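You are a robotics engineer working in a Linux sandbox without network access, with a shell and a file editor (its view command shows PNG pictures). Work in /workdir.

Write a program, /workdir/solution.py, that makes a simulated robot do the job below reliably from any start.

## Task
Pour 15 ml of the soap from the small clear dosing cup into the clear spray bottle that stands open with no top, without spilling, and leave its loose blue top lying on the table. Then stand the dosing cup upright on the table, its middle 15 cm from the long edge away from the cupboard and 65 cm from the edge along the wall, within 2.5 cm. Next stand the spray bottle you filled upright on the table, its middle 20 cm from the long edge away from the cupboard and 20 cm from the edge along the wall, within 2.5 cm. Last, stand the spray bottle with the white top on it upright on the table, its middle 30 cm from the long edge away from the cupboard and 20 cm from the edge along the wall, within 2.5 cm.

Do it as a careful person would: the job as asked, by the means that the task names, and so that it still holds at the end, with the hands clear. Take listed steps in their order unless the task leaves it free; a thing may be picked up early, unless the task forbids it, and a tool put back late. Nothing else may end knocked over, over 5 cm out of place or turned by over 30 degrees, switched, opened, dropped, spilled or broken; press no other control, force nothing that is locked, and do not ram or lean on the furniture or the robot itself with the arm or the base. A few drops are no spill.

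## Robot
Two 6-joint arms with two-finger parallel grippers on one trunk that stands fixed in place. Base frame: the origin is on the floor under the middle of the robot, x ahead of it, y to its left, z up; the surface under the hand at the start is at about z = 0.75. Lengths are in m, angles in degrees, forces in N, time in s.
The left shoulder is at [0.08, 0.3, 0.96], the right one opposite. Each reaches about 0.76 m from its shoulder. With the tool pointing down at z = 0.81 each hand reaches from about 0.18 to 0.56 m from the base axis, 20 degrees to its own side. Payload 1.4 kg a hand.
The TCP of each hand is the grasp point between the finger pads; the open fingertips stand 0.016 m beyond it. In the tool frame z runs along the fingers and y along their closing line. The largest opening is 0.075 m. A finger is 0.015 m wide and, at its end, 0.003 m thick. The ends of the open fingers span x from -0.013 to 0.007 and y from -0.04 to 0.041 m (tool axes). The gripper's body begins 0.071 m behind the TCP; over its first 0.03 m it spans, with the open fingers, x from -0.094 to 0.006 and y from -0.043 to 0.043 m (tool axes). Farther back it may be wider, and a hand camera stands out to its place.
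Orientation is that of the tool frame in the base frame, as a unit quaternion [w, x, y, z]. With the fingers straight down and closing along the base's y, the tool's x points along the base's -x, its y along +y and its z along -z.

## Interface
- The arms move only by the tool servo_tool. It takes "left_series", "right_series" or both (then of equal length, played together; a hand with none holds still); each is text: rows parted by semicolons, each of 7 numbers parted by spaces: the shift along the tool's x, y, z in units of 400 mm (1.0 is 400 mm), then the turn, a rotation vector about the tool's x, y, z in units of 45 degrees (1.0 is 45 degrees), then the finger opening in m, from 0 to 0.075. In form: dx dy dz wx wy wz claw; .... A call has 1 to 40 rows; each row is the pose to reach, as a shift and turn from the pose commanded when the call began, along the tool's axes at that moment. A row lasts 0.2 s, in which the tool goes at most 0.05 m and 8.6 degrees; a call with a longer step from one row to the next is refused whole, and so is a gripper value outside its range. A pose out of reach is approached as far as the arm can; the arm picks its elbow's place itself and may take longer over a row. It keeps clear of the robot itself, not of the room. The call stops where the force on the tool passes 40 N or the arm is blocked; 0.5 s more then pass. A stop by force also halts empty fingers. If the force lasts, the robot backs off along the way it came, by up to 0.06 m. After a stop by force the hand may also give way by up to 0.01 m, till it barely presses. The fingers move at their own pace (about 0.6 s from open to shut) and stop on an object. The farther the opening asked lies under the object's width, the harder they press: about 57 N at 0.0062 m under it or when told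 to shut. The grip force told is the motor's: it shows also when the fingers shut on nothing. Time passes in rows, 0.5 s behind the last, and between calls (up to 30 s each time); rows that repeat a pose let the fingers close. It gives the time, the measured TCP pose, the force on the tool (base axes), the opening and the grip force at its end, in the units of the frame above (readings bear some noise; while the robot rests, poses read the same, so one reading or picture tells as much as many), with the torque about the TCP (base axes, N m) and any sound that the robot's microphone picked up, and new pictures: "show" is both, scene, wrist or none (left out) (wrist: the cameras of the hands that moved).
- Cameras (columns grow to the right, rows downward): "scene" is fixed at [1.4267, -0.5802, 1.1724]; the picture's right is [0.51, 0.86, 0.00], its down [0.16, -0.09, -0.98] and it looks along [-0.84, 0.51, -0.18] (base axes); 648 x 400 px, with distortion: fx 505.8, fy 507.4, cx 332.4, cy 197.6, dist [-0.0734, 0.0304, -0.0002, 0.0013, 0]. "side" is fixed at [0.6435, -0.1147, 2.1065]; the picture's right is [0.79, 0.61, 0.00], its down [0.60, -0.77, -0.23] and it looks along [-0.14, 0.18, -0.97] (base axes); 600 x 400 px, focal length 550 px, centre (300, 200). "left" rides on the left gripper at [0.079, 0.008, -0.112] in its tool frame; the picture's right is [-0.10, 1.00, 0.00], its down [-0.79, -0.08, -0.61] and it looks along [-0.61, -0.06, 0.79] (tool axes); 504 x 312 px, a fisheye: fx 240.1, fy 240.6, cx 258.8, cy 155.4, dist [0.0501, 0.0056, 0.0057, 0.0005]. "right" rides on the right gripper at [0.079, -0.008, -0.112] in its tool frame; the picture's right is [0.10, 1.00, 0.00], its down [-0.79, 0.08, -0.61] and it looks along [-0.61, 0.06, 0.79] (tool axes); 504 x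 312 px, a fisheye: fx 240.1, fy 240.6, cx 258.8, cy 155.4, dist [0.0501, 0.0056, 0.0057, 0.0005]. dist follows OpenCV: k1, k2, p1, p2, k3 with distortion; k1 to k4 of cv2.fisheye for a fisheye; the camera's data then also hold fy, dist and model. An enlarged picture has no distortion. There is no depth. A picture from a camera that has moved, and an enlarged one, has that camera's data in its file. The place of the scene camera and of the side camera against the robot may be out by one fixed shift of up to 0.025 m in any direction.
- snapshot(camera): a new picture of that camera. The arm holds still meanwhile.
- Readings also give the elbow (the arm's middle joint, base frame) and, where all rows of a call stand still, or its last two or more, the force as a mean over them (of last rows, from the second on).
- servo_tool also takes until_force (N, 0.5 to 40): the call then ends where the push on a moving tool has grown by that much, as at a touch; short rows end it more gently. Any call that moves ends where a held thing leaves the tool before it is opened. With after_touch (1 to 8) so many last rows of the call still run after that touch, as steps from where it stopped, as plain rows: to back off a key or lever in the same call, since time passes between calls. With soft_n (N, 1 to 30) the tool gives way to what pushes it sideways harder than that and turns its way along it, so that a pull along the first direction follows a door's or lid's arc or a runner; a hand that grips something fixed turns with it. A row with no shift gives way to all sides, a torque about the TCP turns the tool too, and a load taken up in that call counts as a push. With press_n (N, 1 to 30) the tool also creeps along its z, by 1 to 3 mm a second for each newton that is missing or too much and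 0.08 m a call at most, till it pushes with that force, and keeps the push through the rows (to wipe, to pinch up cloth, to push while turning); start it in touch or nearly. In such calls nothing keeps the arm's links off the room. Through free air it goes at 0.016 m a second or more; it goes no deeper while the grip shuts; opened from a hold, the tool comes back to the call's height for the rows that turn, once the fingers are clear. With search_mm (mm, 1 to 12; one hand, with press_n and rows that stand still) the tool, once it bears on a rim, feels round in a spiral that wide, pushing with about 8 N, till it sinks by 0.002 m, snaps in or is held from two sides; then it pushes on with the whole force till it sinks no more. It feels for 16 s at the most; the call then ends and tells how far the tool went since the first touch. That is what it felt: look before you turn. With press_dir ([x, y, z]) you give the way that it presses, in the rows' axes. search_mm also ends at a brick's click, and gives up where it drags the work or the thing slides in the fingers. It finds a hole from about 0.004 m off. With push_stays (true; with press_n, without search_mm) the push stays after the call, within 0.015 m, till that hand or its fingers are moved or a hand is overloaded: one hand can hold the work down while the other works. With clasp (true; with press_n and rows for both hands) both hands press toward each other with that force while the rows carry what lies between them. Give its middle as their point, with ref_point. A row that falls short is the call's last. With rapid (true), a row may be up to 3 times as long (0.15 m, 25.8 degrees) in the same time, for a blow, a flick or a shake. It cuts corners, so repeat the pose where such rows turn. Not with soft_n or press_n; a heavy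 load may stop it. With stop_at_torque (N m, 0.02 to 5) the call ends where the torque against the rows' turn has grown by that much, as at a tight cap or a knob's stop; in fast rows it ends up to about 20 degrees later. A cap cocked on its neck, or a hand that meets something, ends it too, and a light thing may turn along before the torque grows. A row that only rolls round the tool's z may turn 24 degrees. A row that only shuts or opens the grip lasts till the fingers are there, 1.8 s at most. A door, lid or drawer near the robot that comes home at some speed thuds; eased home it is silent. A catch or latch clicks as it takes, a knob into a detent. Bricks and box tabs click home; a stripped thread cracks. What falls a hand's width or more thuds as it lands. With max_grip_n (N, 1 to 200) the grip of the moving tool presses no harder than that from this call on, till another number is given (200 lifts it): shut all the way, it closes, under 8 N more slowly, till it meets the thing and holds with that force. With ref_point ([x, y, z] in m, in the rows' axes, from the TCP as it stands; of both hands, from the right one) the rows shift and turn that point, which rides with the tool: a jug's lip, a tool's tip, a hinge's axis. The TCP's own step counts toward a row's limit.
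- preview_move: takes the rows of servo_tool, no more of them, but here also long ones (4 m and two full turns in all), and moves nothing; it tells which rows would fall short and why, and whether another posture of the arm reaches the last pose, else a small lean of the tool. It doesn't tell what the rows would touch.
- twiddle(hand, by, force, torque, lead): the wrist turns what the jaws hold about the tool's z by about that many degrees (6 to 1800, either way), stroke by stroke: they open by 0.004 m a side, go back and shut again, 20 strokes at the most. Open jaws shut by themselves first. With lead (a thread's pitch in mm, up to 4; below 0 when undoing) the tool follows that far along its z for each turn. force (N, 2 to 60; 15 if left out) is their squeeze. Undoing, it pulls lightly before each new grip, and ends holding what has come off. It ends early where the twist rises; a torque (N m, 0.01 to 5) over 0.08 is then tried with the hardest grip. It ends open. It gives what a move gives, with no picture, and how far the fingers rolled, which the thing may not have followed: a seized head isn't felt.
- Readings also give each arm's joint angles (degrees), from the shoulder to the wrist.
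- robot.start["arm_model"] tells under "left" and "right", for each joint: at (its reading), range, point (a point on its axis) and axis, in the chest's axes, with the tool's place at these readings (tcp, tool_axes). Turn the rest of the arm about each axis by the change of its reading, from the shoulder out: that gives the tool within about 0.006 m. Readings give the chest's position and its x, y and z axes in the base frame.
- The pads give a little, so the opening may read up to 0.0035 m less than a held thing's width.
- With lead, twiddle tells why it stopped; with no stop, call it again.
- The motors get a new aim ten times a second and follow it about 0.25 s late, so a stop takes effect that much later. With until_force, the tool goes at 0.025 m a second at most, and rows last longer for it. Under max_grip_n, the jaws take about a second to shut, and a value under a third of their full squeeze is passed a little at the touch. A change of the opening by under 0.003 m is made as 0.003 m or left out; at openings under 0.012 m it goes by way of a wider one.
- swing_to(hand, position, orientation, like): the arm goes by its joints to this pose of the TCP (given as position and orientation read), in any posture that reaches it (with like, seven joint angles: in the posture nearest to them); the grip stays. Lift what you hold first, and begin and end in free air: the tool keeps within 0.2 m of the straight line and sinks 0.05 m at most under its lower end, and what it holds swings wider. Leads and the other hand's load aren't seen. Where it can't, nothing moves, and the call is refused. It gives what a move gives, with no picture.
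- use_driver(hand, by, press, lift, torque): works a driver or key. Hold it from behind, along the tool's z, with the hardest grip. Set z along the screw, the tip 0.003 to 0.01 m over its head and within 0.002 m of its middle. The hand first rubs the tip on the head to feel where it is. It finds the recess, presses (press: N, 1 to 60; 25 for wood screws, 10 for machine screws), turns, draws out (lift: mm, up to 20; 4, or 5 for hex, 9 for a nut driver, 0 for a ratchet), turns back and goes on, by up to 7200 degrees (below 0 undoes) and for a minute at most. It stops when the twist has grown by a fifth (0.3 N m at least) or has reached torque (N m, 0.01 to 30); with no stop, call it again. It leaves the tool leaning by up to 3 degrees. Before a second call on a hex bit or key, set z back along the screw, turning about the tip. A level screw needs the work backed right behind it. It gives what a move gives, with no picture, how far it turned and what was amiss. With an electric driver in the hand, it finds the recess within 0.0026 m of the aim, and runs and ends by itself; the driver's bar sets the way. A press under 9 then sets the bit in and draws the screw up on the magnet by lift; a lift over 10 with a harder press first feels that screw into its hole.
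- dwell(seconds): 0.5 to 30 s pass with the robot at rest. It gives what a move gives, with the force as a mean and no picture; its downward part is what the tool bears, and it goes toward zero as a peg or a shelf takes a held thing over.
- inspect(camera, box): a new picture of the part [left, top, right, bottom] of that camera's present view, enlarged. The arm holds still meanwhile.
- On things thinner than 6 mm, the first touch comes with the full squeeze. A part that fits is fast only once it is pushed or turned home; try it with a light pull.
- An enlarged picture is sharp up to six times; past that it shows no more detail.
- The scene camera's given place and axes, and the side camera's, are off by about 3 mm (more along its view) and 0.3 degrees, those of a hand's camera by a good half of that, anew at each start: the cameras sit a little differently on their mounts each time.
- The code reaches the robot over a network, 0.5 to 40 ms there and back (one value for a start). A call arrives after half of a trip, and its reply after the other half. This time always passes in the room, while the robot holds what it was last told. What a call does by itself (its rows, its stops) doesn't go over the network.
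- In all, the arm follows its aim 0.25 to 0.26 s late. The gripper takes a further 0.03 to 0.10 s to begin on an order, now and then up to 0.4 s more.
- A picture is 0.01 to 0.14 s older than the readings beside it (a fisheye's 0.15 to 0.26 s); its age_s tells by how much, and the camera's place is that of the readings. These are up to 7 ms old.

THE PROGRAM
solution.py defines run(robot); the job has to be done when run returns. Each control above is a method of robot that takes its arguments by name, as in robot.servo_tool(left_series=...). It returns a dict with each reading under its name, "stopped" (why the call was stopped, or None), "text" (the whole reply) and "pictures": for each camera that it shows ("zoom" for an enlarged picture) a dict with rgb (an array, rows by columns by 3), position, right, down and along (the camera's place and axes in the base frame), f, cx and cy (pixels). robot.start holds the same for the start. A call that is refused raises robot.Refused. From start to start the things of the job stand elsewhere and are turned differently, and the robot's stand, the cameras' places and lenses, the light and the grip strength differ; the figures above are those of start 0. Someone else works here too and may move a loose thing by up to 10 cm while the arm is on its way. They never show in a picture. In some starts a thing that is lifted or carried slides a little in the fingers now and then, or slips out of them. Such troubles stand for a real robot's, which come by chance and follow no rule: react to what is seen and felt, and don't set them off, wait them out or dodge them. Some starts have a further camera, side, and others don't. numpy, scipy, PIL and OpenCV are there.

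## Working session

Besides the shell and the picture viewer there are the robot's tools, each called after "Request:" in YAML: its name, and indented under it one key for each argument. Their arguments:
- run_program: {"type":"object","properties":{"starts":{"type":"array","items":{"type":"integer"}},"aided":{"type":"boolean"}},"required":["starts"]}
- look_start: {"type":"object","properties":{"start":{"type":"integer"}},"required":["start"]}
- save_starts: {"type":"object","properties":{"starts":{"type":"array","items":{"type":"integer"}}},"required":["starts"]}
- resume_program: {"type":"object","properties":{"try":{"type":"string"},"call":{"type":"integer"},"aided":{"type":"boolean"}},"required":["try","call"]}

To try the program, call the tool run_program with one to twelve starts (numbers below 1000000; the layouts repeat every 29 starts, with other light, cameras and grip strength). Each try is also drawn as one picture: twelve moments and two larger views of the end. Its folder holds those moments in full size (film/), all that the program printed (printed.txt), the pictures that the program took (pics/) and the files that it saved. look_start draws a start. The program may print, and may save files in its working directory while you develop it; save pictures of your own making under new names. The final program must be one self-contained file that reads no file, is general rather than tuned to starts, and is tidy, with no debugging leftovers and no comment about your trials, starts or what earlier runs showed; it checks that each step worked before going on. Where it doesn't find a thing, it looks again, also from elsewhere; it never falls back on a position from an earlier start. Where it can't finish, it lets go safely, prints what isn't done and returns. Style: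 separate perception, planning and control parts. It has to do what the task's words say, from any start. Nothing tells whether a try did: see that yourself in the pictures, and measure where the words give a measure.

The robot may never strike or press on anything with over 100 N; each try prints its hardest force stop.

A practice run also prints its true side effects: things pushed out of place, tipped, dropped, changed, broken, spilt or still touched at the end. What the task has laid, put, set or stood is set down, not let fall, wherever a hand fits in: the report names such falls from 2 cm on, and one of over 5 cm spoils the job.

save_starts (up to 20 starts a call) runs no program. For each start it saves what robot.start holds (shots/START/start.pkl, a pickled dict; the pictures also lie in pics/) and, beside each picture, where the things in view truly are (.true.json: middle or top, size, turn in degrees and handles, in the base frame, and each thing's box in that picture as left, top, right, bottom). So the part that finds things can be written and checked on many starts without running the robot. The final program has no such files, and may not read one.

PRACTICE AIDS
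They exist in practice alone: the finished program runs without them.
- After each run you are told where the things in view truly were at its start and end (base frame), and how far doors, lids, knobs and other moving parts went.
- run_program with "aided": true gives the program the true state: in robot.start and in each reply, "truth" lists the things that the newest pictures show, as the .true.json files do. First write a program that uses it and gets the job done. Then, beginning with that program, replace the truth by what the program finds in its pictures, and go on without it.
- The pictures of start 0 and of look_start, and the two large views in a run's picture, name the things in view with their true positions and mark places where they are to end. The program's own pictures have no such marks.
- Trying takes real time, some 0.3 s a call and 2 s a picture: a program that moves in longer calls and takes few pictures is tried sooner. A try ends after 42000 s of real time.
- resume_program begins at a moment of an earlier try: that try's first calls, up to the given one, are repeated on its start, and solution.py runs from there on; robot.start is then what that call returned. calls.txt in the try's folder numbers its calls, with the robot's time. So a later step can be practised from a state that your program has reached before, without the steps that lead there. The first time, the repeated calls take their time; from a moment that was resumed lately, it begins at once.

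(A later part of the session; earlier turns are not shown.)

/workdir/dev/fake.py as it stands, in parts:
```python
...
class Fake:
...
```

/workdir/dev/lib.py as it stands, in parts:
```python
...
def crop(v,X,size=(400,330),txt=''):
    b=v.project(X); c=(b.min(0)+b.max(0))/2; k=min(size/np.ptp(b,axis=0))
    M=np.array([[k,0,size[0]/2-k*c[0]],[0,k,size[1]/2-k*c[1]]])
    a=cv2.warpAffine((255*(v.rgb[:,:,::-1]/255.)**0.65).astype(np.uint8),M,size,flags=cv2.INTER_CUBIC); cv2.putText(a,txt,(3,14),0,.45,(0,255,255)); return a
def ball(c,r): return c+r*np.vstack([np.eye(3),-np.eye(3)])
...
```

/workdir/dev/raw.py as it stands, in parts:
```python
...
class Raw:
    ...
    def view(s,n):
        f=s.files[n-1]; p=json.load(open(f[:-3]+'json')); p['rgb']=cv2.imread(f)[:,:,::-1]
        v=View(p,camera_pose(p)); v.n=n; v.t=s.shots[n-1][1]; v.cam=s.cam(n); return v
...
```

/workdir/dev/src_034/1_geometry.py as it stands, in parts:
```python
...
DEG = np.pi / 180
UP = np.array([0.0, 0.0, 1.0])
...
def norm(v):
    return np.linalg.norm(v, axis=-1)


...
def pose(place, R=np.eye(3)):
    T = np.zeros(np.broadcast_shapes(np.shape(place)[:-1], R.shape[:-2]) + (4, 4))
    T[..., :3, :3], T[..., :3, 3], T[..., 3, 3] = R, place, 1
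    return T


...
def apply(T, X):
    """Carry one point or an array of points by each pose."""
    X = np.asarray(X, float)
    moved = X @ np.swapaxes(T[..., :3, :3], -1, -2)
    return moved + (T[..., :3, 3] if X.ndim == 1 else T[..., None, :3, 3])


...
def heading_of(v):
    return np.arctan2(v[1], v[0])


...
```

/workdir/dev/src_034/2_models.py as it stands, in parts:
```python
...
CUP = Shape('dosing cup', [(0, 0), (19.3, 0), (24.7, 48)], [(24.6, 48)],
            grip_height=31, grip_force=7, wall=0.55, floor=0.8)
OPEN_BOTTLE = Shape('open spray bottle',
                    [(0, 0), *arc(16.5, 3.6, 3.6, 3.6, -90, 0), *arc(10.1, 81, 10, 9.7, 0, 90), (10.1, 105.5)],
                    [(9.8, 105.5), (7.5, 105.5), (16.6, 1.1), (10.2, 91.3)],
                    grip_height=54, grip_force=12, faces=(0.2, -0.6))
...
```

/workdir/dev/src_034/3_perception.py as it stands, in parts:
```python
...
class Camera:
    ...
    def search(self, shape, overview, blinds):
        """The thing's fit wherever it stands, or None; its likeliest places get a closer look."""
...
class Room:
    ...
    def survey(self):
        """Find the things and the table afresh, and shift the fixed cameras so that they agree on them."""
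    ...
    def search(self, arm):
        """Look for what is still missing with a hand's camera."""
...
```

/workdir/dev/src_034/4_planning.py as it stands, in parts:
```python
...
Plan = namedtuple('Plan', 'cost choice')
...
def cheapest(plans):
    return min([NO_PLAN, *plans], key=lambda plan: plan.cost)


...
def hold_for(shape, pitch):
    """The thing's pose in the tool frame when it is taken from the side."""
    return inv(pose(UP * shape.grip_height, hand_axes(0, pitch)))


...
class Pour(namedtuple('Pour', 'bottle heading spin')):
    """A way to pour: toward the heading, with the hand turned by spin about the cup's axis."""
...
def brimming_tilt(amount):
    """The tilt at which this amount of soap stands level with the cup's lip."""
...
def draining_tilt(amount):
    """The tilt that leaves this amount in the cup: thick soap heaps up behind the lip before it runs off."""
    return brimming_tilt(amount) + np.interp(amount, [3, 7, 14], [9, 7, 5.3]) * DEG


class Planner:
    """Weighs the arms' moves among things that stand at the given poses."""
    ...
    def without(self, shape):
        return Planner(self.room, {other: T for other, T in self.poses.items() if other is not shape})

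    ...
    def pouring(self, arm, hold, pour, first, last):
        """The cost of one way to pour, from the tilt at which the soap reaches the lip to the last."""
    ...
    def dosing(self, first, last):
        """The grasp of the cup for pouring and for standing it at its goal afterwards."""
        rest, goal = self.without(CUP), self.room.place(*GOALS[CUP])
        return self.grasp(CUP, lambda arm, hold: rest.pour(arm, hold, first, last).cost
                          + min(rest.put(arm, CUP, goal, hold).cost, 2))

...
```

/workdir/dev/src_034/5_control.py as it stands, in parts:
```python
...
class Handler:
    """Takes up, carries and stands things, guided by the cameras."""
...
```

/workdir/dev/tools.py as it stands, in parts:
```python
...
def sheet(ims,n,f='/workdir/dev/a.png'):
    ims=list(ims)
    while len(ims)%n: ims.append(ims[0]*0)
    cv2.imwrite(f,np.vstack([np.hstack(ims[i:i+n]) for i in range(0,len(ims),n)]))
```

```bash
cd /workdir/dev && cat > /tmp/s4.py <<'E'
import sys,re; sys.path.insert(0,'/workdir/dev'); from t_stream2 import *
info={}
for run in {k[0] for k in keys}:
    t=open(f'/workdir/runs/{run}/trace.txt').read(); m=re.search(r'POUR spin (\S+) heading (\S+)',t); h=re.search(r'hold \[(.*)\] (\S+)',t[m.end():]); info[run]=(float(m[1]),float(m[2]),float(h[2]))
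I=np.array([info[keys[int(k)][0]] for k in R[:,9]]); sg=-np.sign(I[:,0])
ok=np.where(R[:,8]==1,R[:,2]>.2,R[:,2]>.02)&(R[:,1]<2.5)
al,asd=R[:,6],R[:,10]*sg
for name,c in (('all',sg!=0),('right pours',sg>0),('left pours',sg<0)):
  print(name)
  for t0,t1 in ((55,65),(65,69),(69,73),(73,77),(77,90)):
    j=ok&c&(R[:,7]>=t0)&(R[:,7]<t1); A=np.c_[al[j],asd[j]]; y=R[j,0]-.7*R[j,3]; x=np.linalg.lstsq(A,y,rcond=None)[0]; print('  ',t0,j.sum(),'along, aside',x,'sd %.2f -> %.2f'%(y.std(),(y-A@x).std()))
print('per pour (hand cams, tilt<74)')
rows=[]
for k,key in enumerate(keys):
    j=ok&(R[:,9]==k)&(R[:,7]<74)
    if j.sum()>=2 and key[1]!='scene': rows.append((info[key[0]][0],int(key[0].split('start')[1])%29,key[0][:3],al[j][0]*np.sign(asd[j][0]),info[key[0]][2],np.mean((R[j,0]-.7*R[j,3])*np.sign(asd[j]))))
for sp in sorted({r[0] for r in rows}):
    S=sorted([r for r in rows if r[0]==sp],key=lambda r:r[3]); print(sp,' '.join('L%d:%.2f/%.0f=%.1f'%(r[1],r[3],r[4],r[5]) for r in S))
E
python3 /tmp/s4.py
```

```text
all
   55 58 along, aside [-2.59  0.79] sd 2.31 -> 1.66
   65 133 along, aside [-2.77  0.63] sd 2.58 -> 1.98
   69 93 along, aside [-1.57  0.23] sd 2.22 -> 2.08
   73 93 along, aside [0.02 0.95] sd 2.45 -> 2.32
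   77 84 along, aside [1.13 0.52] sd 2.08 -> 2.00
right pours
   55 42 along, aside [-4.13  0.32] sd 2.16 -> 1.33
   65 97 along, aside [-3.22  0.45] sd 2.66 -> 2.10
   69 68 along, aside [-1.88  0.2 ] sd 2.15 -> 1.99
   73 61 along, aside [0.   0.94] sd 2.45 -> 2.37
   77 68 along, aside [0.66 0.33] sd 1.99 -> 1.95
left pours
   55 16 along, aside [-1.67  1.24] sd 2.50 -> 2.12
   65 36 along, aside [-2.4   0.92] sd 2.36 -> 1.54
   69 25 along, aside [-1.35  0.07] sd 2.40 -> 2.25
   73 32 along, aside [0.02 0.96] sd 2.24 -> 2.21
   77 16 along, aside [1.61 1.17] sd 2.32 -> 2.25
per pour (hand cams, tilt<74)
-45.0 L2:-0.43/35=3.5 L22:-0.42/41=0.9 L26:-0.42/36=5.5 L22:-0.41/42=0.1 L22:-0.39/41=4.2 L6:-0.39/40=6.3 L22:-0.38/41=4.0 L17:-0.37/36=0.9 L14:-0.37/41=1.1 L14:-0.37/40=4.2 L14:-0.37/41=0.2 L9:-0.36/40=1.0 L27:-0.36/39=0.9 L6:-0.33/40=5.1 L27:-0.30/40=2.8 L10:-0.30/40=4.0 L10:-0.30/40=3.0 L10:-0.30/40=1.2 L0:-0.28/36=0.1 L23:-0.27/36=0.7 L18:-0.19/46=-0.7 L18:-0.19/40=-0.3 L7:0.05/41=-0.9 L7:0.14/40=-0.8 L7:0.14/40=-0.4
-35.0 L13:-0.45/34=1.1 L13:-0.44/34=-0.5 L9:-0.36/41=0.5 L12:-0.33/40=0.4 L19:-0.29/40=0.1 L24:-0.19/40=0.9 L11:-0.18/40=0.1 L24:-0.18/40=0.0 L4:-0.13/40=-0.1 L8:-0.13/40=1.0 L28:-0.12/40=-0.1 L28:-0.12/40=0.3 L16:-0.05/40=-0.6 L20:0.03/40=-1.1 L15:0.06/40=1.0 L3:0.09/45=-0.6 L20:0.17/41=-0.3 L20:0.18/41=-0.3 L20:0.18/40=1.6 L20:0.21/40=-1.3 L20:0.21/40=-0.2 L20:0.23/40=0.3 L20:0.23/41=-0.9
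35.0 L21:-0.32/40=3.7 L21:-0.26/41=1.0 L21:-0.26/40=0.0 L1:-0.18/40=-0.3 L1:-0.13/41=-0.9 L1:-0.13/44=1.6 L8:-0.02/41=0.3 L25:0.02/41=0.3 L25:0.06/40=-0.3 L25:0.06/40=0.2
45.0 L5:-0.39/36=0.0 L5:-0.38/39=2.0 L5:-0.38/45=4.1 L21:-0.32/40=5.3 L28:-0.29/36=0.7
```

```bash
cd /workdir/dev && cat > /tmp/s5.py <<'E'
exec(open('/tmp/s4.py').read().split("for name,c in")[0])
rows=[]
for k,key in enumerate(keys):
    j=ok&(R[:,9]==k)&(R[:,7]<74)
    if j.sum()>=2 and key[1]!='scene' and al[j][0]*np.sign(asd[j][0])<-.27: rows.append((np.mean((R[j,0]-.7*R[j,3])*np.sign(asd[j])),key))
rows.sort(); ims=[]
for off,key in rows[-6:]+rows[:2]:
    r=Run(key[0])
    for o in [o for o in D if (o['run'],o['cam'])==key and o['tilt']>61.5][:3]:
        v=r.view(o['n']); F=[f for f in r.S['fits'] if f[1]==key[1] and f[2]=='bot' and f[0]<o['n']][-1]; T=pose(v.eye-F[8])@F[6]
        a=crop(v,ball(apply(T,UP*.108),.018),(266,266))[::-1,::-1].copy(); cv2.putText(a,'%s %.0f sp%.0f off %.1f'%(key[0][:3]+key[0][9:],o['tilt'],info[key[0]][0],off),(2,260),0,.45,(0,255,255)); ims.append(a)
sheet(ims,6)
E
python3 /tmp/s5.py
```

```text
(no output)
```

View /workdir/dev/a.png

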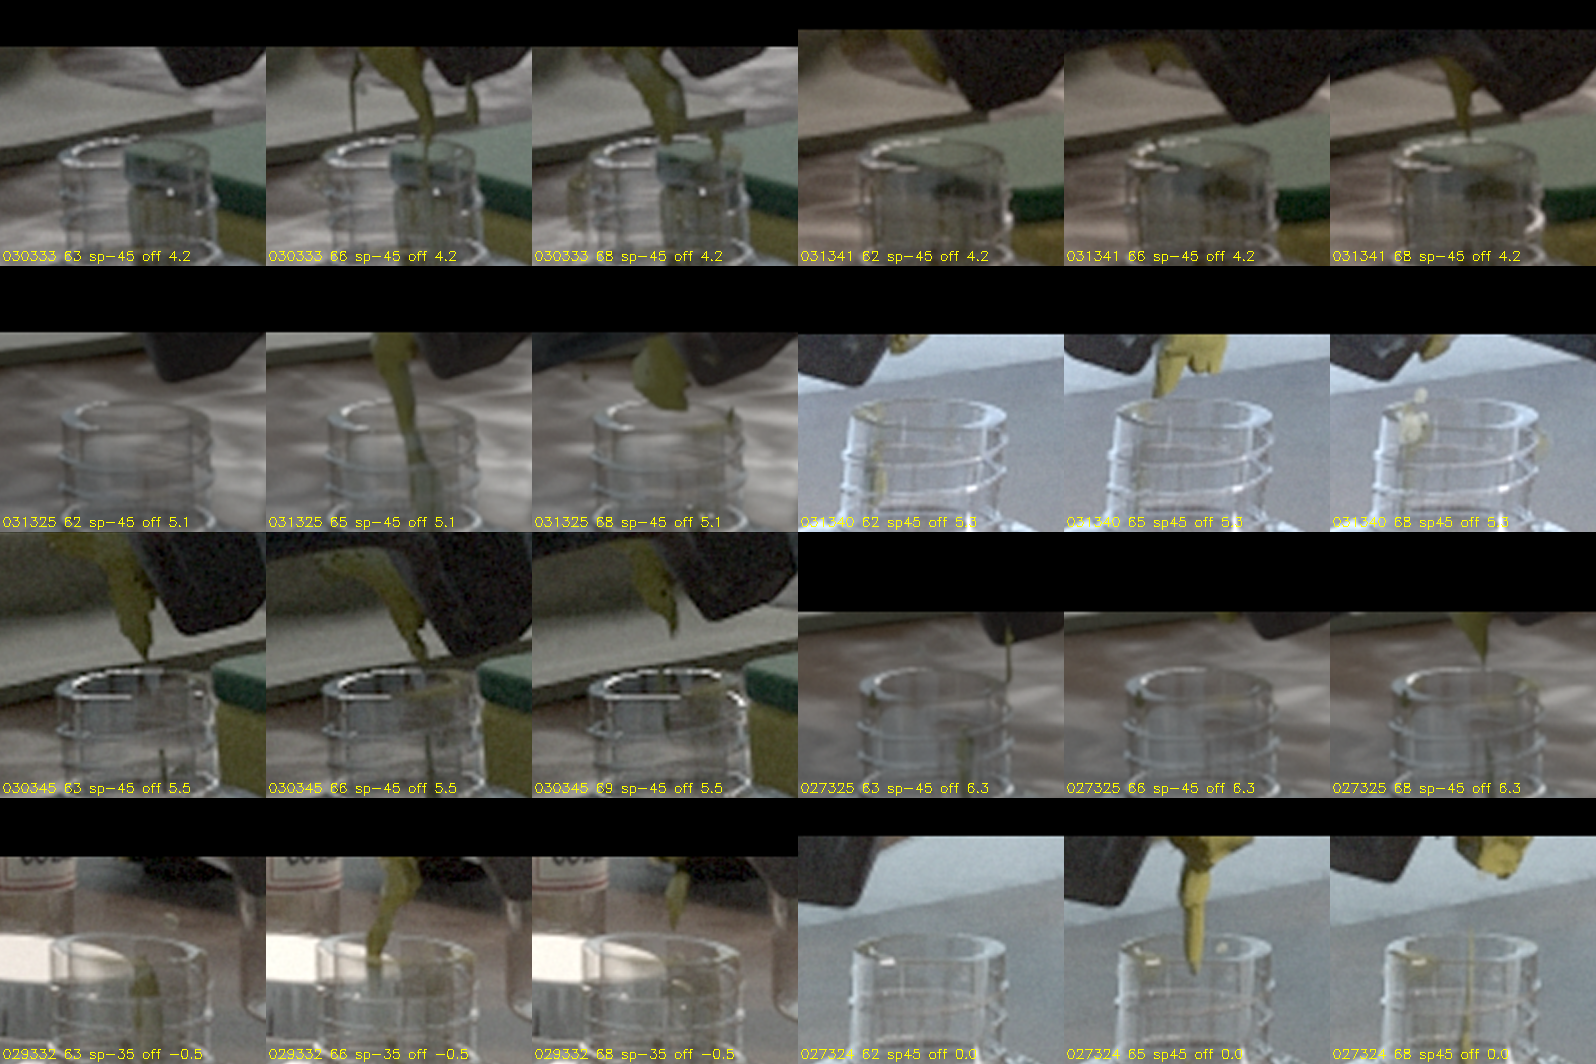

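```bash
cd /workdir/dev; cat > /tmp/s6.py <<'E'
import glob,re,numpy as np
np.set_printoptions(precision=1,suppress=True)
rows=[]
for d in sorted(glob.glob('/workdir/runs/03[0-3]_*')):
    t=open(d+'/trace.txt').read(); m=re.search(r'POUR spin (\S+) heading (\S+)',t)
    if not m: continue
    body=t[m.end():].split('PUT')[0]; n=body.count('HELD'); c={k:len([x for x in re.findall(r'%s +cup +(\S+)'%k,body) if float(x)>.55]) for k in ('scene','side','(?:left|right)')}
    W=np.array([v for l in body.split('\n') if 'WATCH' in l and len(v:=[float(x) for x in re.findall(r'-?\d+\.?\d*',l)])>9 and v[9]>59])
    if not len(W): continue
    q=re.findall(r'q \[(.*?)\]',body)[-3]
    rows.append((abs(float(m[1])),int(d.split('start')[1])%29,m[2],re.search(r'plan pour (\S+)',body)[1],n,*c.values(),abs(W[:,6:8]-W[:,1:3]).max(0),q.replace('.','').split()))
for r in sorted(rows,key=lambda r:r[:2]): print(*r[:-1],*r[-1])
E
python3 /tmp/s6.py; cat > t_spin.py <<'E'
import fake; from fake import *
import itertools as it
f,l=brimming_tilt(20),draining_tilt(5)
for i in range(29):
    fake.R=Fake(i); h=Handler(fake.R); h.survey(); P=h.planner; out=[]
    for spins in ((45,),(35,),(30,)):
        def pour(self,arm,hold,first,last):
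            bottle=self.poses[OPEN_BOTTLE]; o,w=heading_of(bottle[:3,3]-arm.model.points[0]),arm.model.inward
            return cheapest(Plan(self.pouring(arm,hold,Pour(bottle,o+w*a*DEG,-w*s*DEG),first,last)+((a-85)/100)**2,a) for a,s in it.product(range(55,126,10),spins))
        Planner.pour=pour; c,ch=P.dosing(f,l)
        out.append('%5.2f'%c+(' %s%3d'%(ch[0].side[0],P.without(CUP).pour(ch[0],hold_for(CUP,np.arcsin(-ch[1][2,2])),f,l).choice) if ch else '     '))
    b=P.poses[OPEN_BOTTLE][:3,3]; print('%2d'%i,*out,'r',[round(float(norm((b-a.model.points[0])[:2])),2) for a in h.arms],b[:2])
E
python3 t_spin.py
```

```text
35.0 1 -106 0.01 13 12 0 8 [1.2 2. ] 51 28 103 41 133 -41
35.0 1 -106 0.01 13 12 0 7 [1.3 1.1] 51 29 103 40 133 -41
35.0 8 118 0.01 13 12 12 5 [0.9 0.6] 58 51 66 52 133 -46
35.0 13 97 0.02 13 0 2 5 [1.5 3.2] 37 50 67 55 129 -47
35.0 20 133 0.02 13 0 0 9 [1.7 1. ] 52 36 94 26 127 -75
35.0 20 134 0.02 13 0 0 9 [3.7 1.7] 52 38 92 28 127 -75
35.0 20 133 0.02 13 0 0 11 [3.4 1.7] 51 37 92 29 126 -74
35.0 20 135 0.02 13 0 0 11 [1.  1.4] 51 35 94 27 124 -74
35.0 20 136 0.02 13 12 5 9 [1.  1.5] 52 36 95 26 128 -76
35.0 20 135 0.02 13 0 7 10 [1.1 1.4] 51 35 95 25 126 -76
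35.0 20 125 0.02 13 0 9 7 [1.3 0.9] 53 43 81 40 132 -64
35.0 21 -114 0.01 13 12 0 5 [0.8 1.3] 40 53 64 42 129 -65
35.0 21 -114 0.01 13 12 0 6 [0.6 1.9] 40 52 65 42 129 -64
35.0 24 111 0.01 13 12 0 6 [1.1 1.2] 52 42 79 48 128 -48
35.0 24 112 0.01 13 0 7 6 [0.4 0.9] 52 42 80 46 128 -49
35.0 24 112 0.01 13 0 7 6 [1.1 0.9] 52 42 81 45 127 -50
35.0 25 -120 0.01 13 12 0 8 [1.  1.8] 51 38 89 40 132 -55
35.0 25 -122 0.01 13 12 0 9 [0.9 0.7] 51 36 93 36 129 -59
35.0 25 -122 0.01 13 12 0 10 [1.  0.8] 51 36 93 34 128 -59
35.0 28 114 0.01 13 12 7 5 [1.  0.8] 45 36 93 33 133 -62
35.0 28 114 0.01 13 12 7 6 [1.  0.6] 45 36 93 33 133 -62
45.0 5 -110 0.17 13 12 4 0 [1.6 3.2] 38 54 65 30 132 -59
45.0 5 -110 0.17 13 12 4 0 [1.2 3.9] 38 52 67 27 130 -61
45.0 6 118 0.11 13 0 10 4 [0.9 0.9] 47 62 49 38 133 -60
45.0 7 143 0.05 13 12 10 9 [0.6 1. ] 62 48 77 17 128 -69
45.0 9 111 0.02 13 12 0 0 [1.  3.3] 38 51 70 25 132 -62
45.0 10 117 0.06 13 12 8 2 [0.7 0.9] 44 60 53 37 129 -68
45.0 10 117 0.14 13 12 8 2 [0.8 1.2] 44 62 49 39 130 -67
45.0 14 110 0.02 13 12 0 2 [1.  3.3] 40 55 61 33 133 -67
45.0 14 110 0.02 13 12 7 1 [1.1 3.2] 40 55 62 32 135 -65
45.0 18 128 0.16 13 12 11 6 [1.5 0.9] 56 66 42 43 133 -64
45.0 21 -111 0.02 13 12 2 4 [1.1 0.7] 41 48 74 29 132 -58
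45.0 22 111 0.02 13 12 0 3 [1.8 2. ] 38 58 58 31 132 -65
45.0 22 111 0.02 13 12 8 3 [0.5 1. ] 37 57 61 27 131 -66
45.0 22 114 0.26 13 12 6 5 [1.6 1. ] 40 70 33 40 131 -67
45.0 22 114 0.15 13 12 6 5 [3.5 2.8] 41 70 33 41 134 -67
45.0 23 122 0.02 13 12 0 4 [1.3 0.8] 51 60 52 36 132 -64
45.0 26 111 0.05 13 12 0 0 [2.  2.1] 39 60 53 30 129 -69
45.0 27 114 0.02 13 12 7 3 [0.6 0.3] 43 59 57 37 134 -64
45.0 28 -117 0.03 13 12 0 9 [0.8 1.7] 56 52 63 41 130 -53
45.0 28 -117 0.03 13 12 5 7 [1.9 1.2] 56 55 60 43 132 -51
 0  0.16 r 85   inf        inf      r [0.61, 0.46] [0.49 0.13]
 1  0.03 l 95  0.02 l 85  0.02 l 75 r [0.52, 0.39] [0.39 0.1 ]
 2  0.45 r 85   inf        inf      r [0.62, 0.59] [0.58 0.03]
 3  0.11 r 95  0.10 r 85  0.11 r 75 r [0.51, 0.48] [0.45 0.02]
 4  0.02 r 95  0.01 r 85  0.02 r 85 r [0.52, 0.47] [0.45 0.04]
 5  0.16 l 85  0.26 l 85  0.47 l 85 r [0.62, 0.56] [0.57 0.06]
 6  0.08 r 85  0.61 r 85  2.75 r 85 r [0.59, 0.56] [0.55 0.03]
 7  0.06 r 95  0.67 r 85  1.31 r 85 r [0.57, 0.41] [0.43 0.13]
 8  0.02 r 95  0.01 r 85  0.01 r 75 r [0.5, 0.45] [0.43 0.04]
 9  0.14 r 95  0.26 r 85  0.65 r 85 r [0.57, 0.63] [ 0.58 -0.06]
10  0.18 r 85  0.44 r 85  1.46 r 85 r [0.58, 0.57] [0.55 0.01]
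11  0.03 l 95  0.02 l 85  0.02 l 75 r [0.54, 0.45] [0.45 0.07]
12  0.10 r 95  0.09 r 85  0.10 r 75 r [0.5, 0.54] [ 0.48 -0.03]
13  0.02 r 95  0.01 r 85  0.02 r 75 r [0.48, 0.6] [ 0.5 -0.1]
14  0.06 r 85  0.19 r 85  0.59 r 85 r [0.57, 0.62] [ 0.57 -0.05]
15  0.26 r 95  0.25 r 95  0.24 r 85 r [0.38, 0.51] [ 0.39 -0.1 ]
16  0.03 r 95  0.02 r 85  0.02 r 75 r [0.47, 0.52] [ 0.45 -0.04]
17  0.21 r 85   inf        inf      r [0.61, 0.61] [ 0.59 -0.01]
18  0.10 r 85  0.89 r 85   inf      r [0.59, 0.47] [0.49 0.11]
19  0.05 r 95  0.04 r 85  0.04 r 75 r [0.47, 0.52] [ 0.45 -0.04]
20  0.03 r 85  0.04 r 85  0.04 r 75 r [0.48, 0.48] [0.43 0.  ]
21  0.02 l 95  0.01 l 85  0.02 l 85 r [0.6, 0.54] [0.54 0.06]
22   inf        inf        inf      r [0.65, 0.67] [ 0.65 -0.02]
23  0.05 r 85  0.49 r 85  2.53 r 85 r [0.59, 0.52] [0.52 0.06]
24  0.02 r 95  0.01 r 85  0.01 r 75 r [0.46, 0.48] [ 0.43 -0.01]
25  0.02 l 95  0.01 l 85  0.01 l 75 r [0.49, 0.45] [0.42 0.03]
26  0.10 r 85  2.43 r 85   inf      r [0.61, 0.64] [ 0.61 -0.04]
27  0.23 r 95  0.26 r 85  0.58 r 85 r [0.56, 0.59] [ 0.55 -0.02]
28  0.13 r 95  0.12 r 85  0.11 r 85 r [0.46, 0.55] [ 0.46 -0.08]
```

```bash
cd /workdir; wc -l src/*.py solution.py
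```

```text
   120 src/1_geometry.py
   178 src/2_models.py
   497 src/3_perception.py
   244 src/4_planning.py
   411 src/5_control.py
    97 src/6_job.py
  1547 solution.py
  3094 total
```

```bash
cd /workdir; cat src/4*.py
```

```text
# ---------------------------------------------------------------------------------------------------
# Planning
# ---------------------------------------------------------------------------------------------------

LIP = np.array([CUP.radius, 0.0, CUP.height])  # in the frame of a cup that pours along its x
CURL = 0.006  # soap curls back under the lip by so much
GAP = 0.014  # between the cup's wall and the bottle's rim
EASY = 0.5  # a plan that costs more is worth moving a thing for

Plan = namedtuple('Plan', 'cost choice')
NO_PLAN = Plan(np.inf, None)


def cheapest(plans):
    return min([NO_PLAN, *plans], key=lambda plan: plan.cost)


def chosen(plan, purpose):
    if plan.cost == np.inf:
        raise Trouble(f'there is no clear way to {purpose}')
    return plan.choice


def penalty(margin, comfort):
    """Nothing for a comfortable margin, 1 for none, and infinite beyond."""
    return np.where(margin >= 0, np.maximum(1 - margin / comfort, 0) ** 2, np.inf)


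def strain(arm, way):
    """The cost of a way of the hand for bringing joints near their limits or the elbow near straight."""
    q, model = arm.joints(way), arm.model
    margins = np.minimum((q - model.low) / DEG - [5, 5, 24, 5, 8, 10], (model.high - q) / DEG - [5, 5, 8, 5, 8, 10])
    return penalty(margins.min(-2), np.array([10, 10, 25, 15, 40, 12])).sum(-1)


def opening_for(shape):
    return min(2 * shape.radius + 0.026, MAX_OPENING)


def hand_axes(heading, pitch):
    """The tool's axes with level jaws, pointing along the heading and down by the pitch."""
    return rot(UP * heading) @ rot([0, np.pi / 2 + pitch, 0])


def hold_for(shape, pitch):
    """The thing's pose in the tool frame when it is taken from the side."""
    return inv(pose(UP * shape.grip_height, hand_axes(0, pitch)))


def clearance(shape, hold):
    """How far the open hand stays above the table when the thing that it holds stands there."""
    spheres = carried(inv(hold), hand_spheres(opening_for(shape)))
    return np.min(spheres[:, 2] - spheres[:, 3])


def for_standing(shape, hold):
    """The hold to reckon with in standing a thing.

    If it has slid so far that the hand would meet the table first, it may lean a little and stay just above.
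    """
    holds = {lean: turn_about(hold[:3, 3], [0, lean * DEG, 0]) @ hold for lean in range(-4, 5)}
    lacks = {lean: max(0.003 - clearance(shape, T), 0) for lean, T in holds.items()}
    lean = min(holds, key=lambda lean: lacks[lean] + 0.001 * abs(lean))
    return holds[lean] @ pose(-UP * lacks[lean])


def approach(hand):
    """The way to a grasp: over the table with the thing in the hand camera's view, before it, and at it."""
    heading = heading_of(hand[:3, 2])
    over = np.r_[hand[:2, 3], TABLE_Z + 0.17] - 0.09 * direction(heading)
    return [pose(over, hand_axes(heading, 55 * DEG)), hand @ pose([0, 0, -0.065]), hand]


def lookout(model, turn=4 * DEG, distance=0.26):
    """A pose close to the arm's base and above the things, from which the hand's camera overlooks them."""
    place = np.r_[model.points[0, :2], TABLE_Z + 0.21] + distance * direction(model.inward * turn)
    return pose(place, hand_axes(model.inward * 30 * DEG, 40 * DEG))


def retreat(arm):
    """Waypoints to the arm's lookout: backward from between the things as far as needed, and up."""
    home = lookout(arm.model)
    for distance in (0.05, 0.1) if arm.pose[2, 3] < TABLE_Z + 0.12 else ():
        back = arm.pose @ pose([0, 0, -distance])
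        waypoints = [back, raised(back, TABLE_Z + 0.19), home]
        if np.isfinite(arm.joints(through(waypoints, 0.02, 5 * DEG))).all():
            return waypoints
    return [raised(arm.pose, TABLE_Z + 0.16), home]


class Pour(namedtuple('Pour', 'bottle heading spin')):
    """A way to pour: toward the heading, with the hand turned by spin about the cup's axis."""

    def cup(self, tilt, gap):
        """The cup's pose at a tilt, with its wall the gap above the bottle's rim."""
        slope = np.pi / 2 - tilt - np.arctan2(CUP.radius - CUP.radius_at(0), CUP.height)
        overhang = OPEN_BOTTLE.radius_at(OPEN_BOTTLE.height) + CURL
        height = OPEN_BOTTLE.height + gap + np.clip(overhang * np.tan(slope), 0, CUP.height)
        lip = apply(self.bottle, UP * height) + CURL * direction(self.heading)
        return pose(lip, rot(UP * self.heading) @ rot([0, tilt, 0])) @ pose(-LIP, rot(UP * self.spin))

    def sweep(self, tilts, gaps):
        """The cup's poses from one tilt and gap to another."""
        count = int(np.ptp(tilts) / (6 * DEG)) + 2
        return np.array([self.cup(*stage) for stage in zip(np.linspace(*tilts, count), np.linspace(*gaps, count))])

    @property
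    def lip(self):
        return rot(UP * -self.spin) @ LIP


def brimming_tilt(amount):
    """The tilt at which this amount of soap stands level with the cup's lip."""
    step = 0.0004
    x, z = np.meshgrid(np.arange(-CUP.radius, CUP.radius, step), np.arange(CUP.floor + step / 2, CUP.height, step))
    cells = 2e6 * step ** 2 * np.sqrt(np.maximum(CUP.bore_at(z) ** 2 - x ** 2, 0)).ravel()
    tilts = np.arctan2(CUP.height - z, CUP.bore_at(CUP.height) - x).ravel()
    order = np.argsort(-tilts)
    return np.interp(max(amount, 0.1), cells[order].cumsum(), tilts[order])


def draining_tilt(amount):
    """The tilt that leaves this amount in the cup: thick soap heaps up behind the lip before it runs off."""
    return brimming_tilt(amount) + np.interp(amount, [3, 7, 14], [9, 7, 5.3]) * DEG


class Planner:
    """Weighs the arms' moves among things that stand at the given poses."""

    def __init__(self, room, poses):
        self.room, self.poses = room, poses
        self.things = {shape: shape.spheres(T) for shape, T in poses.items()}

    def supposing(self, shape, place):
        return Planner(self.room, {**self.poses, shape: pose(place)})

    def without(self, shape):
        return Planner(self.room, {other: T for other, T in self.poses.items() if other is not shape})

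    def crowding(self, arm, way, spheres, comfort, target=None):
        """The cost of taking the spheres along the way for coming near the wall, the other hand or a thing."""
        centres, radii = apply(way, spheres[:, :3]).reshape(-1, 3), np.tile(spheres[:, 3], len(way))
        cost = penalty(np.min(-apply(inv(self.room.table), centres)[:, 1] - radii), 0.05)
        obstacles = {**self.things, **{other: other.parked for other in self.room.arms if other is not arm}}
        for obstacle, others in obstacles.items():
            gap = np.min(cdist(centres, others[:, :3]) - others[:, 3] - radii[:, None])
            cost += penalty(gap - 0.002, 0.005 if obstacle is target else comfort)
        clutter = self.room.clutter
        near = ((clutter > centres.min(0) - 0.05) & (clutter < centres.max(0) + 0.05)).all(1)
        return cost + min(penalty(np.min(cdist(centres, clutter[near]) - radii[:, None], initial=1), 0.02), 3)

    def stand(self, arm, shape, place, hold):
        """The hand's pose at a thing that stands at the place, such that it gets there and away."""
        hands = pose(place, rot(UP * np.arange(0, 360, 8)[:, None] * DEG)) @ inv(hold)
        there, spheres, plans = self.supposing(shape, place), hand_spheres(opening_for(shape)), []
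        for hand in hands[strain(arm, hands[:, None]) < np.inf]:
            way = through(approach(hand), 0.02, np.pi)
            slant = 1 - np.cos(heading_of(hand[:3, 2]) - heading_of(place - arm.model.points[0]))
            plans.append(Plan(strain(arm, way) + there.crowding(arm, way, spheres, 0.025, shape) + 0.2 * slant, hand))
        return cheapest(plans)

    def put(self, arm, shape, place, hold):
        cost, hand = self.stand(arm, shape, place, hold)
        return Plan(cost + self.without(shape).crowding(arm, pose([place]), shape.spheres(np.eye(4)), 0.02), hand)

    def carrying(self, arm, waypoints):
        """The cost of one way to carry the arm's load; away from its ends it should keep well clear."""
        way = through([arm.pose, *waypoints], 0.012, 5 * DEG)
        if not np.isfinite(arm.joints(way)).all():
            return np.inf
        spheres = np.vstack([hand_spheres(arm.width), arm.load.spheres(arm.hold)])
        cost = min(self.crowding(arm, way, spheres, 0.015), 10) + min(strain(arm, way), 5)
        far = cdist(way[:, :2, 3], way[[0, -1], :2, 3]).min(1) > 0.03
        return cost + (2 * self.crowding(arm, way[far], spheres, 0.04) if far.any() else 0)

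    def route(self, arm, goal):
        """Waypoints for carrying the arm's load to the goal: low round the things rather than over them."""
        start, plans = arm.pose, []
        aside = direction(heading_of(goal[:3, 3] - start[:3, 3]) + np.pi / 2)
        low, high = sorted([start[2, 3], goal[2, 3]])
        shares, detours = np.array([0.1, 0.3, 0.5, 0.7, 0.9]), np.arange(-0.15, 0.16, 0.03)
        for lift, via, detour in itertools.product(np.arange(0, 0.19, 0.03), blend(start, goal, shares), detours):
            cost = 1.8 * (low + lift > high) + 4 * lift + abs(detour)
            if cost < cheapest(plans).cost:
                waypoints = [raised(T, low + lift) for T in (start, pose(aside * detour) @ via, goal)] + [goal]
                plans.append(Plan(cost + self.carrying(arm, waypoints), waypoints))
        return cheapest(plans)

    def pouring(self, arm, hold, pour, first, last):
        """The cost of one way to pour, from the tilt at which the soap reaches the lip to the last."""
        running = pour.sweep((first, last + 2 * DEG), (GAP, GAP)) @ inv(hold)
        way = np.concatenate([pour.sweep((0, first), (0.03, 0.03)) @ inv(hold), running])
        cost = strain(arm, way) + self.crowding(arm, way, hand_spheres(CUP.width), 0.02, OPEN_BOTTLE)
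        cost += self.without(OPEN_BOTTLE).crowding(arm, way, CUP.spheres(hold), 0.02)
        # The wrist's play tips over where its yaw passes the middle, which must not happen over the bottle.
        return cost + penalty(np.abs(arm.joints(running)[:, 4] - np.pi / 2).min(), 12 * DEG)

    def pour(self, arm, hold, first, last):
        bottle, plans = self.poses[OPEN_BOTTLE], []
        outward, inward = heading_of(bottle[:3, 3] - arm.model.points[0]), arm.model.inward
        for across, spin in itertools.product(range(55, 116, 10), (25, 35, 45)):
            pour = Pour(bottle, outward + inward * across * DEG, -inward * spin * DEG)
            cost = self.pouring(arm, hold, pour, first, last)
            plans.append(Plan(cost + ((across - 85) / 100) ** 2 + ((spin - 37) / 60) ** 2, pour))
        return cheapest(plans)

    def grasp(self, shape, use):
        """The arm and the hand's pose for taking a thing; use tells what a hold will then cost the arm."""
        plans = []
        for arm, pitch in itertools.product(self.room.arms, range(25, 51, 5)):
            hold = hold_for(shape, pitch * DEG)
            cost, hand = self.stand(arm, shape, self.poses[shape][:3, 3], hold)
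            cost += penalty(clearance(shape, hold), 0.015) + ((pitch - 39) / 30) ** 2
            if cost < np.inf:
                plans.append(Plan(cost + use(arm, hold), (arm, hand)))
        return cheapest(plans)

    def carry(self, shape, place):
        return self.grasp(shape, lambda arm, hold: self.put(arm, shape, place, hold).cost)

    def dosing(self, first, last):
        """The grasp of the cup for pouring and for standing it at its goal afterwards."""
        rest, goal = self.without(CUP), self.room.place(*GOALS[CUP])
        return self.grasp(CUP, lambda arm, hold: rest.pour(arm, hold, first, last).cost
                          + min(rest.put(arm, CUP, goal, hold).cost, 2))

    def spots(self, near):
        """Places in the middle of the table where a thing may stand for a while, the nearest first."""
        grid = itertools.product(np.arange(0.08, 0.33, 0.06), np.arange(0.33, 0.72, 0.06))
        return sorted((self.room.place(*where) for where in grid), key=lambda spot: norm(spot - near))

    def rearrangement(self, shapes, step):
        """Which thing to stand where, so that the step (a function of a planner) becomes easy."""
        plans = []
        for shape in shapes:
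            for spot in self.spots(self.poses[shape][:3, 3]):
                cost = step(self.supposing(shape, spot)).cost
                if cost < cheapest(plans).cost:
                    plans.append(Plan(cost + self.carry(shape, spot).cost / 3, (shape, spot)))
                if cheapest(plans).cost < EASY / 2:
                    return cheapest(plans)
        return cheapest(plans)
```

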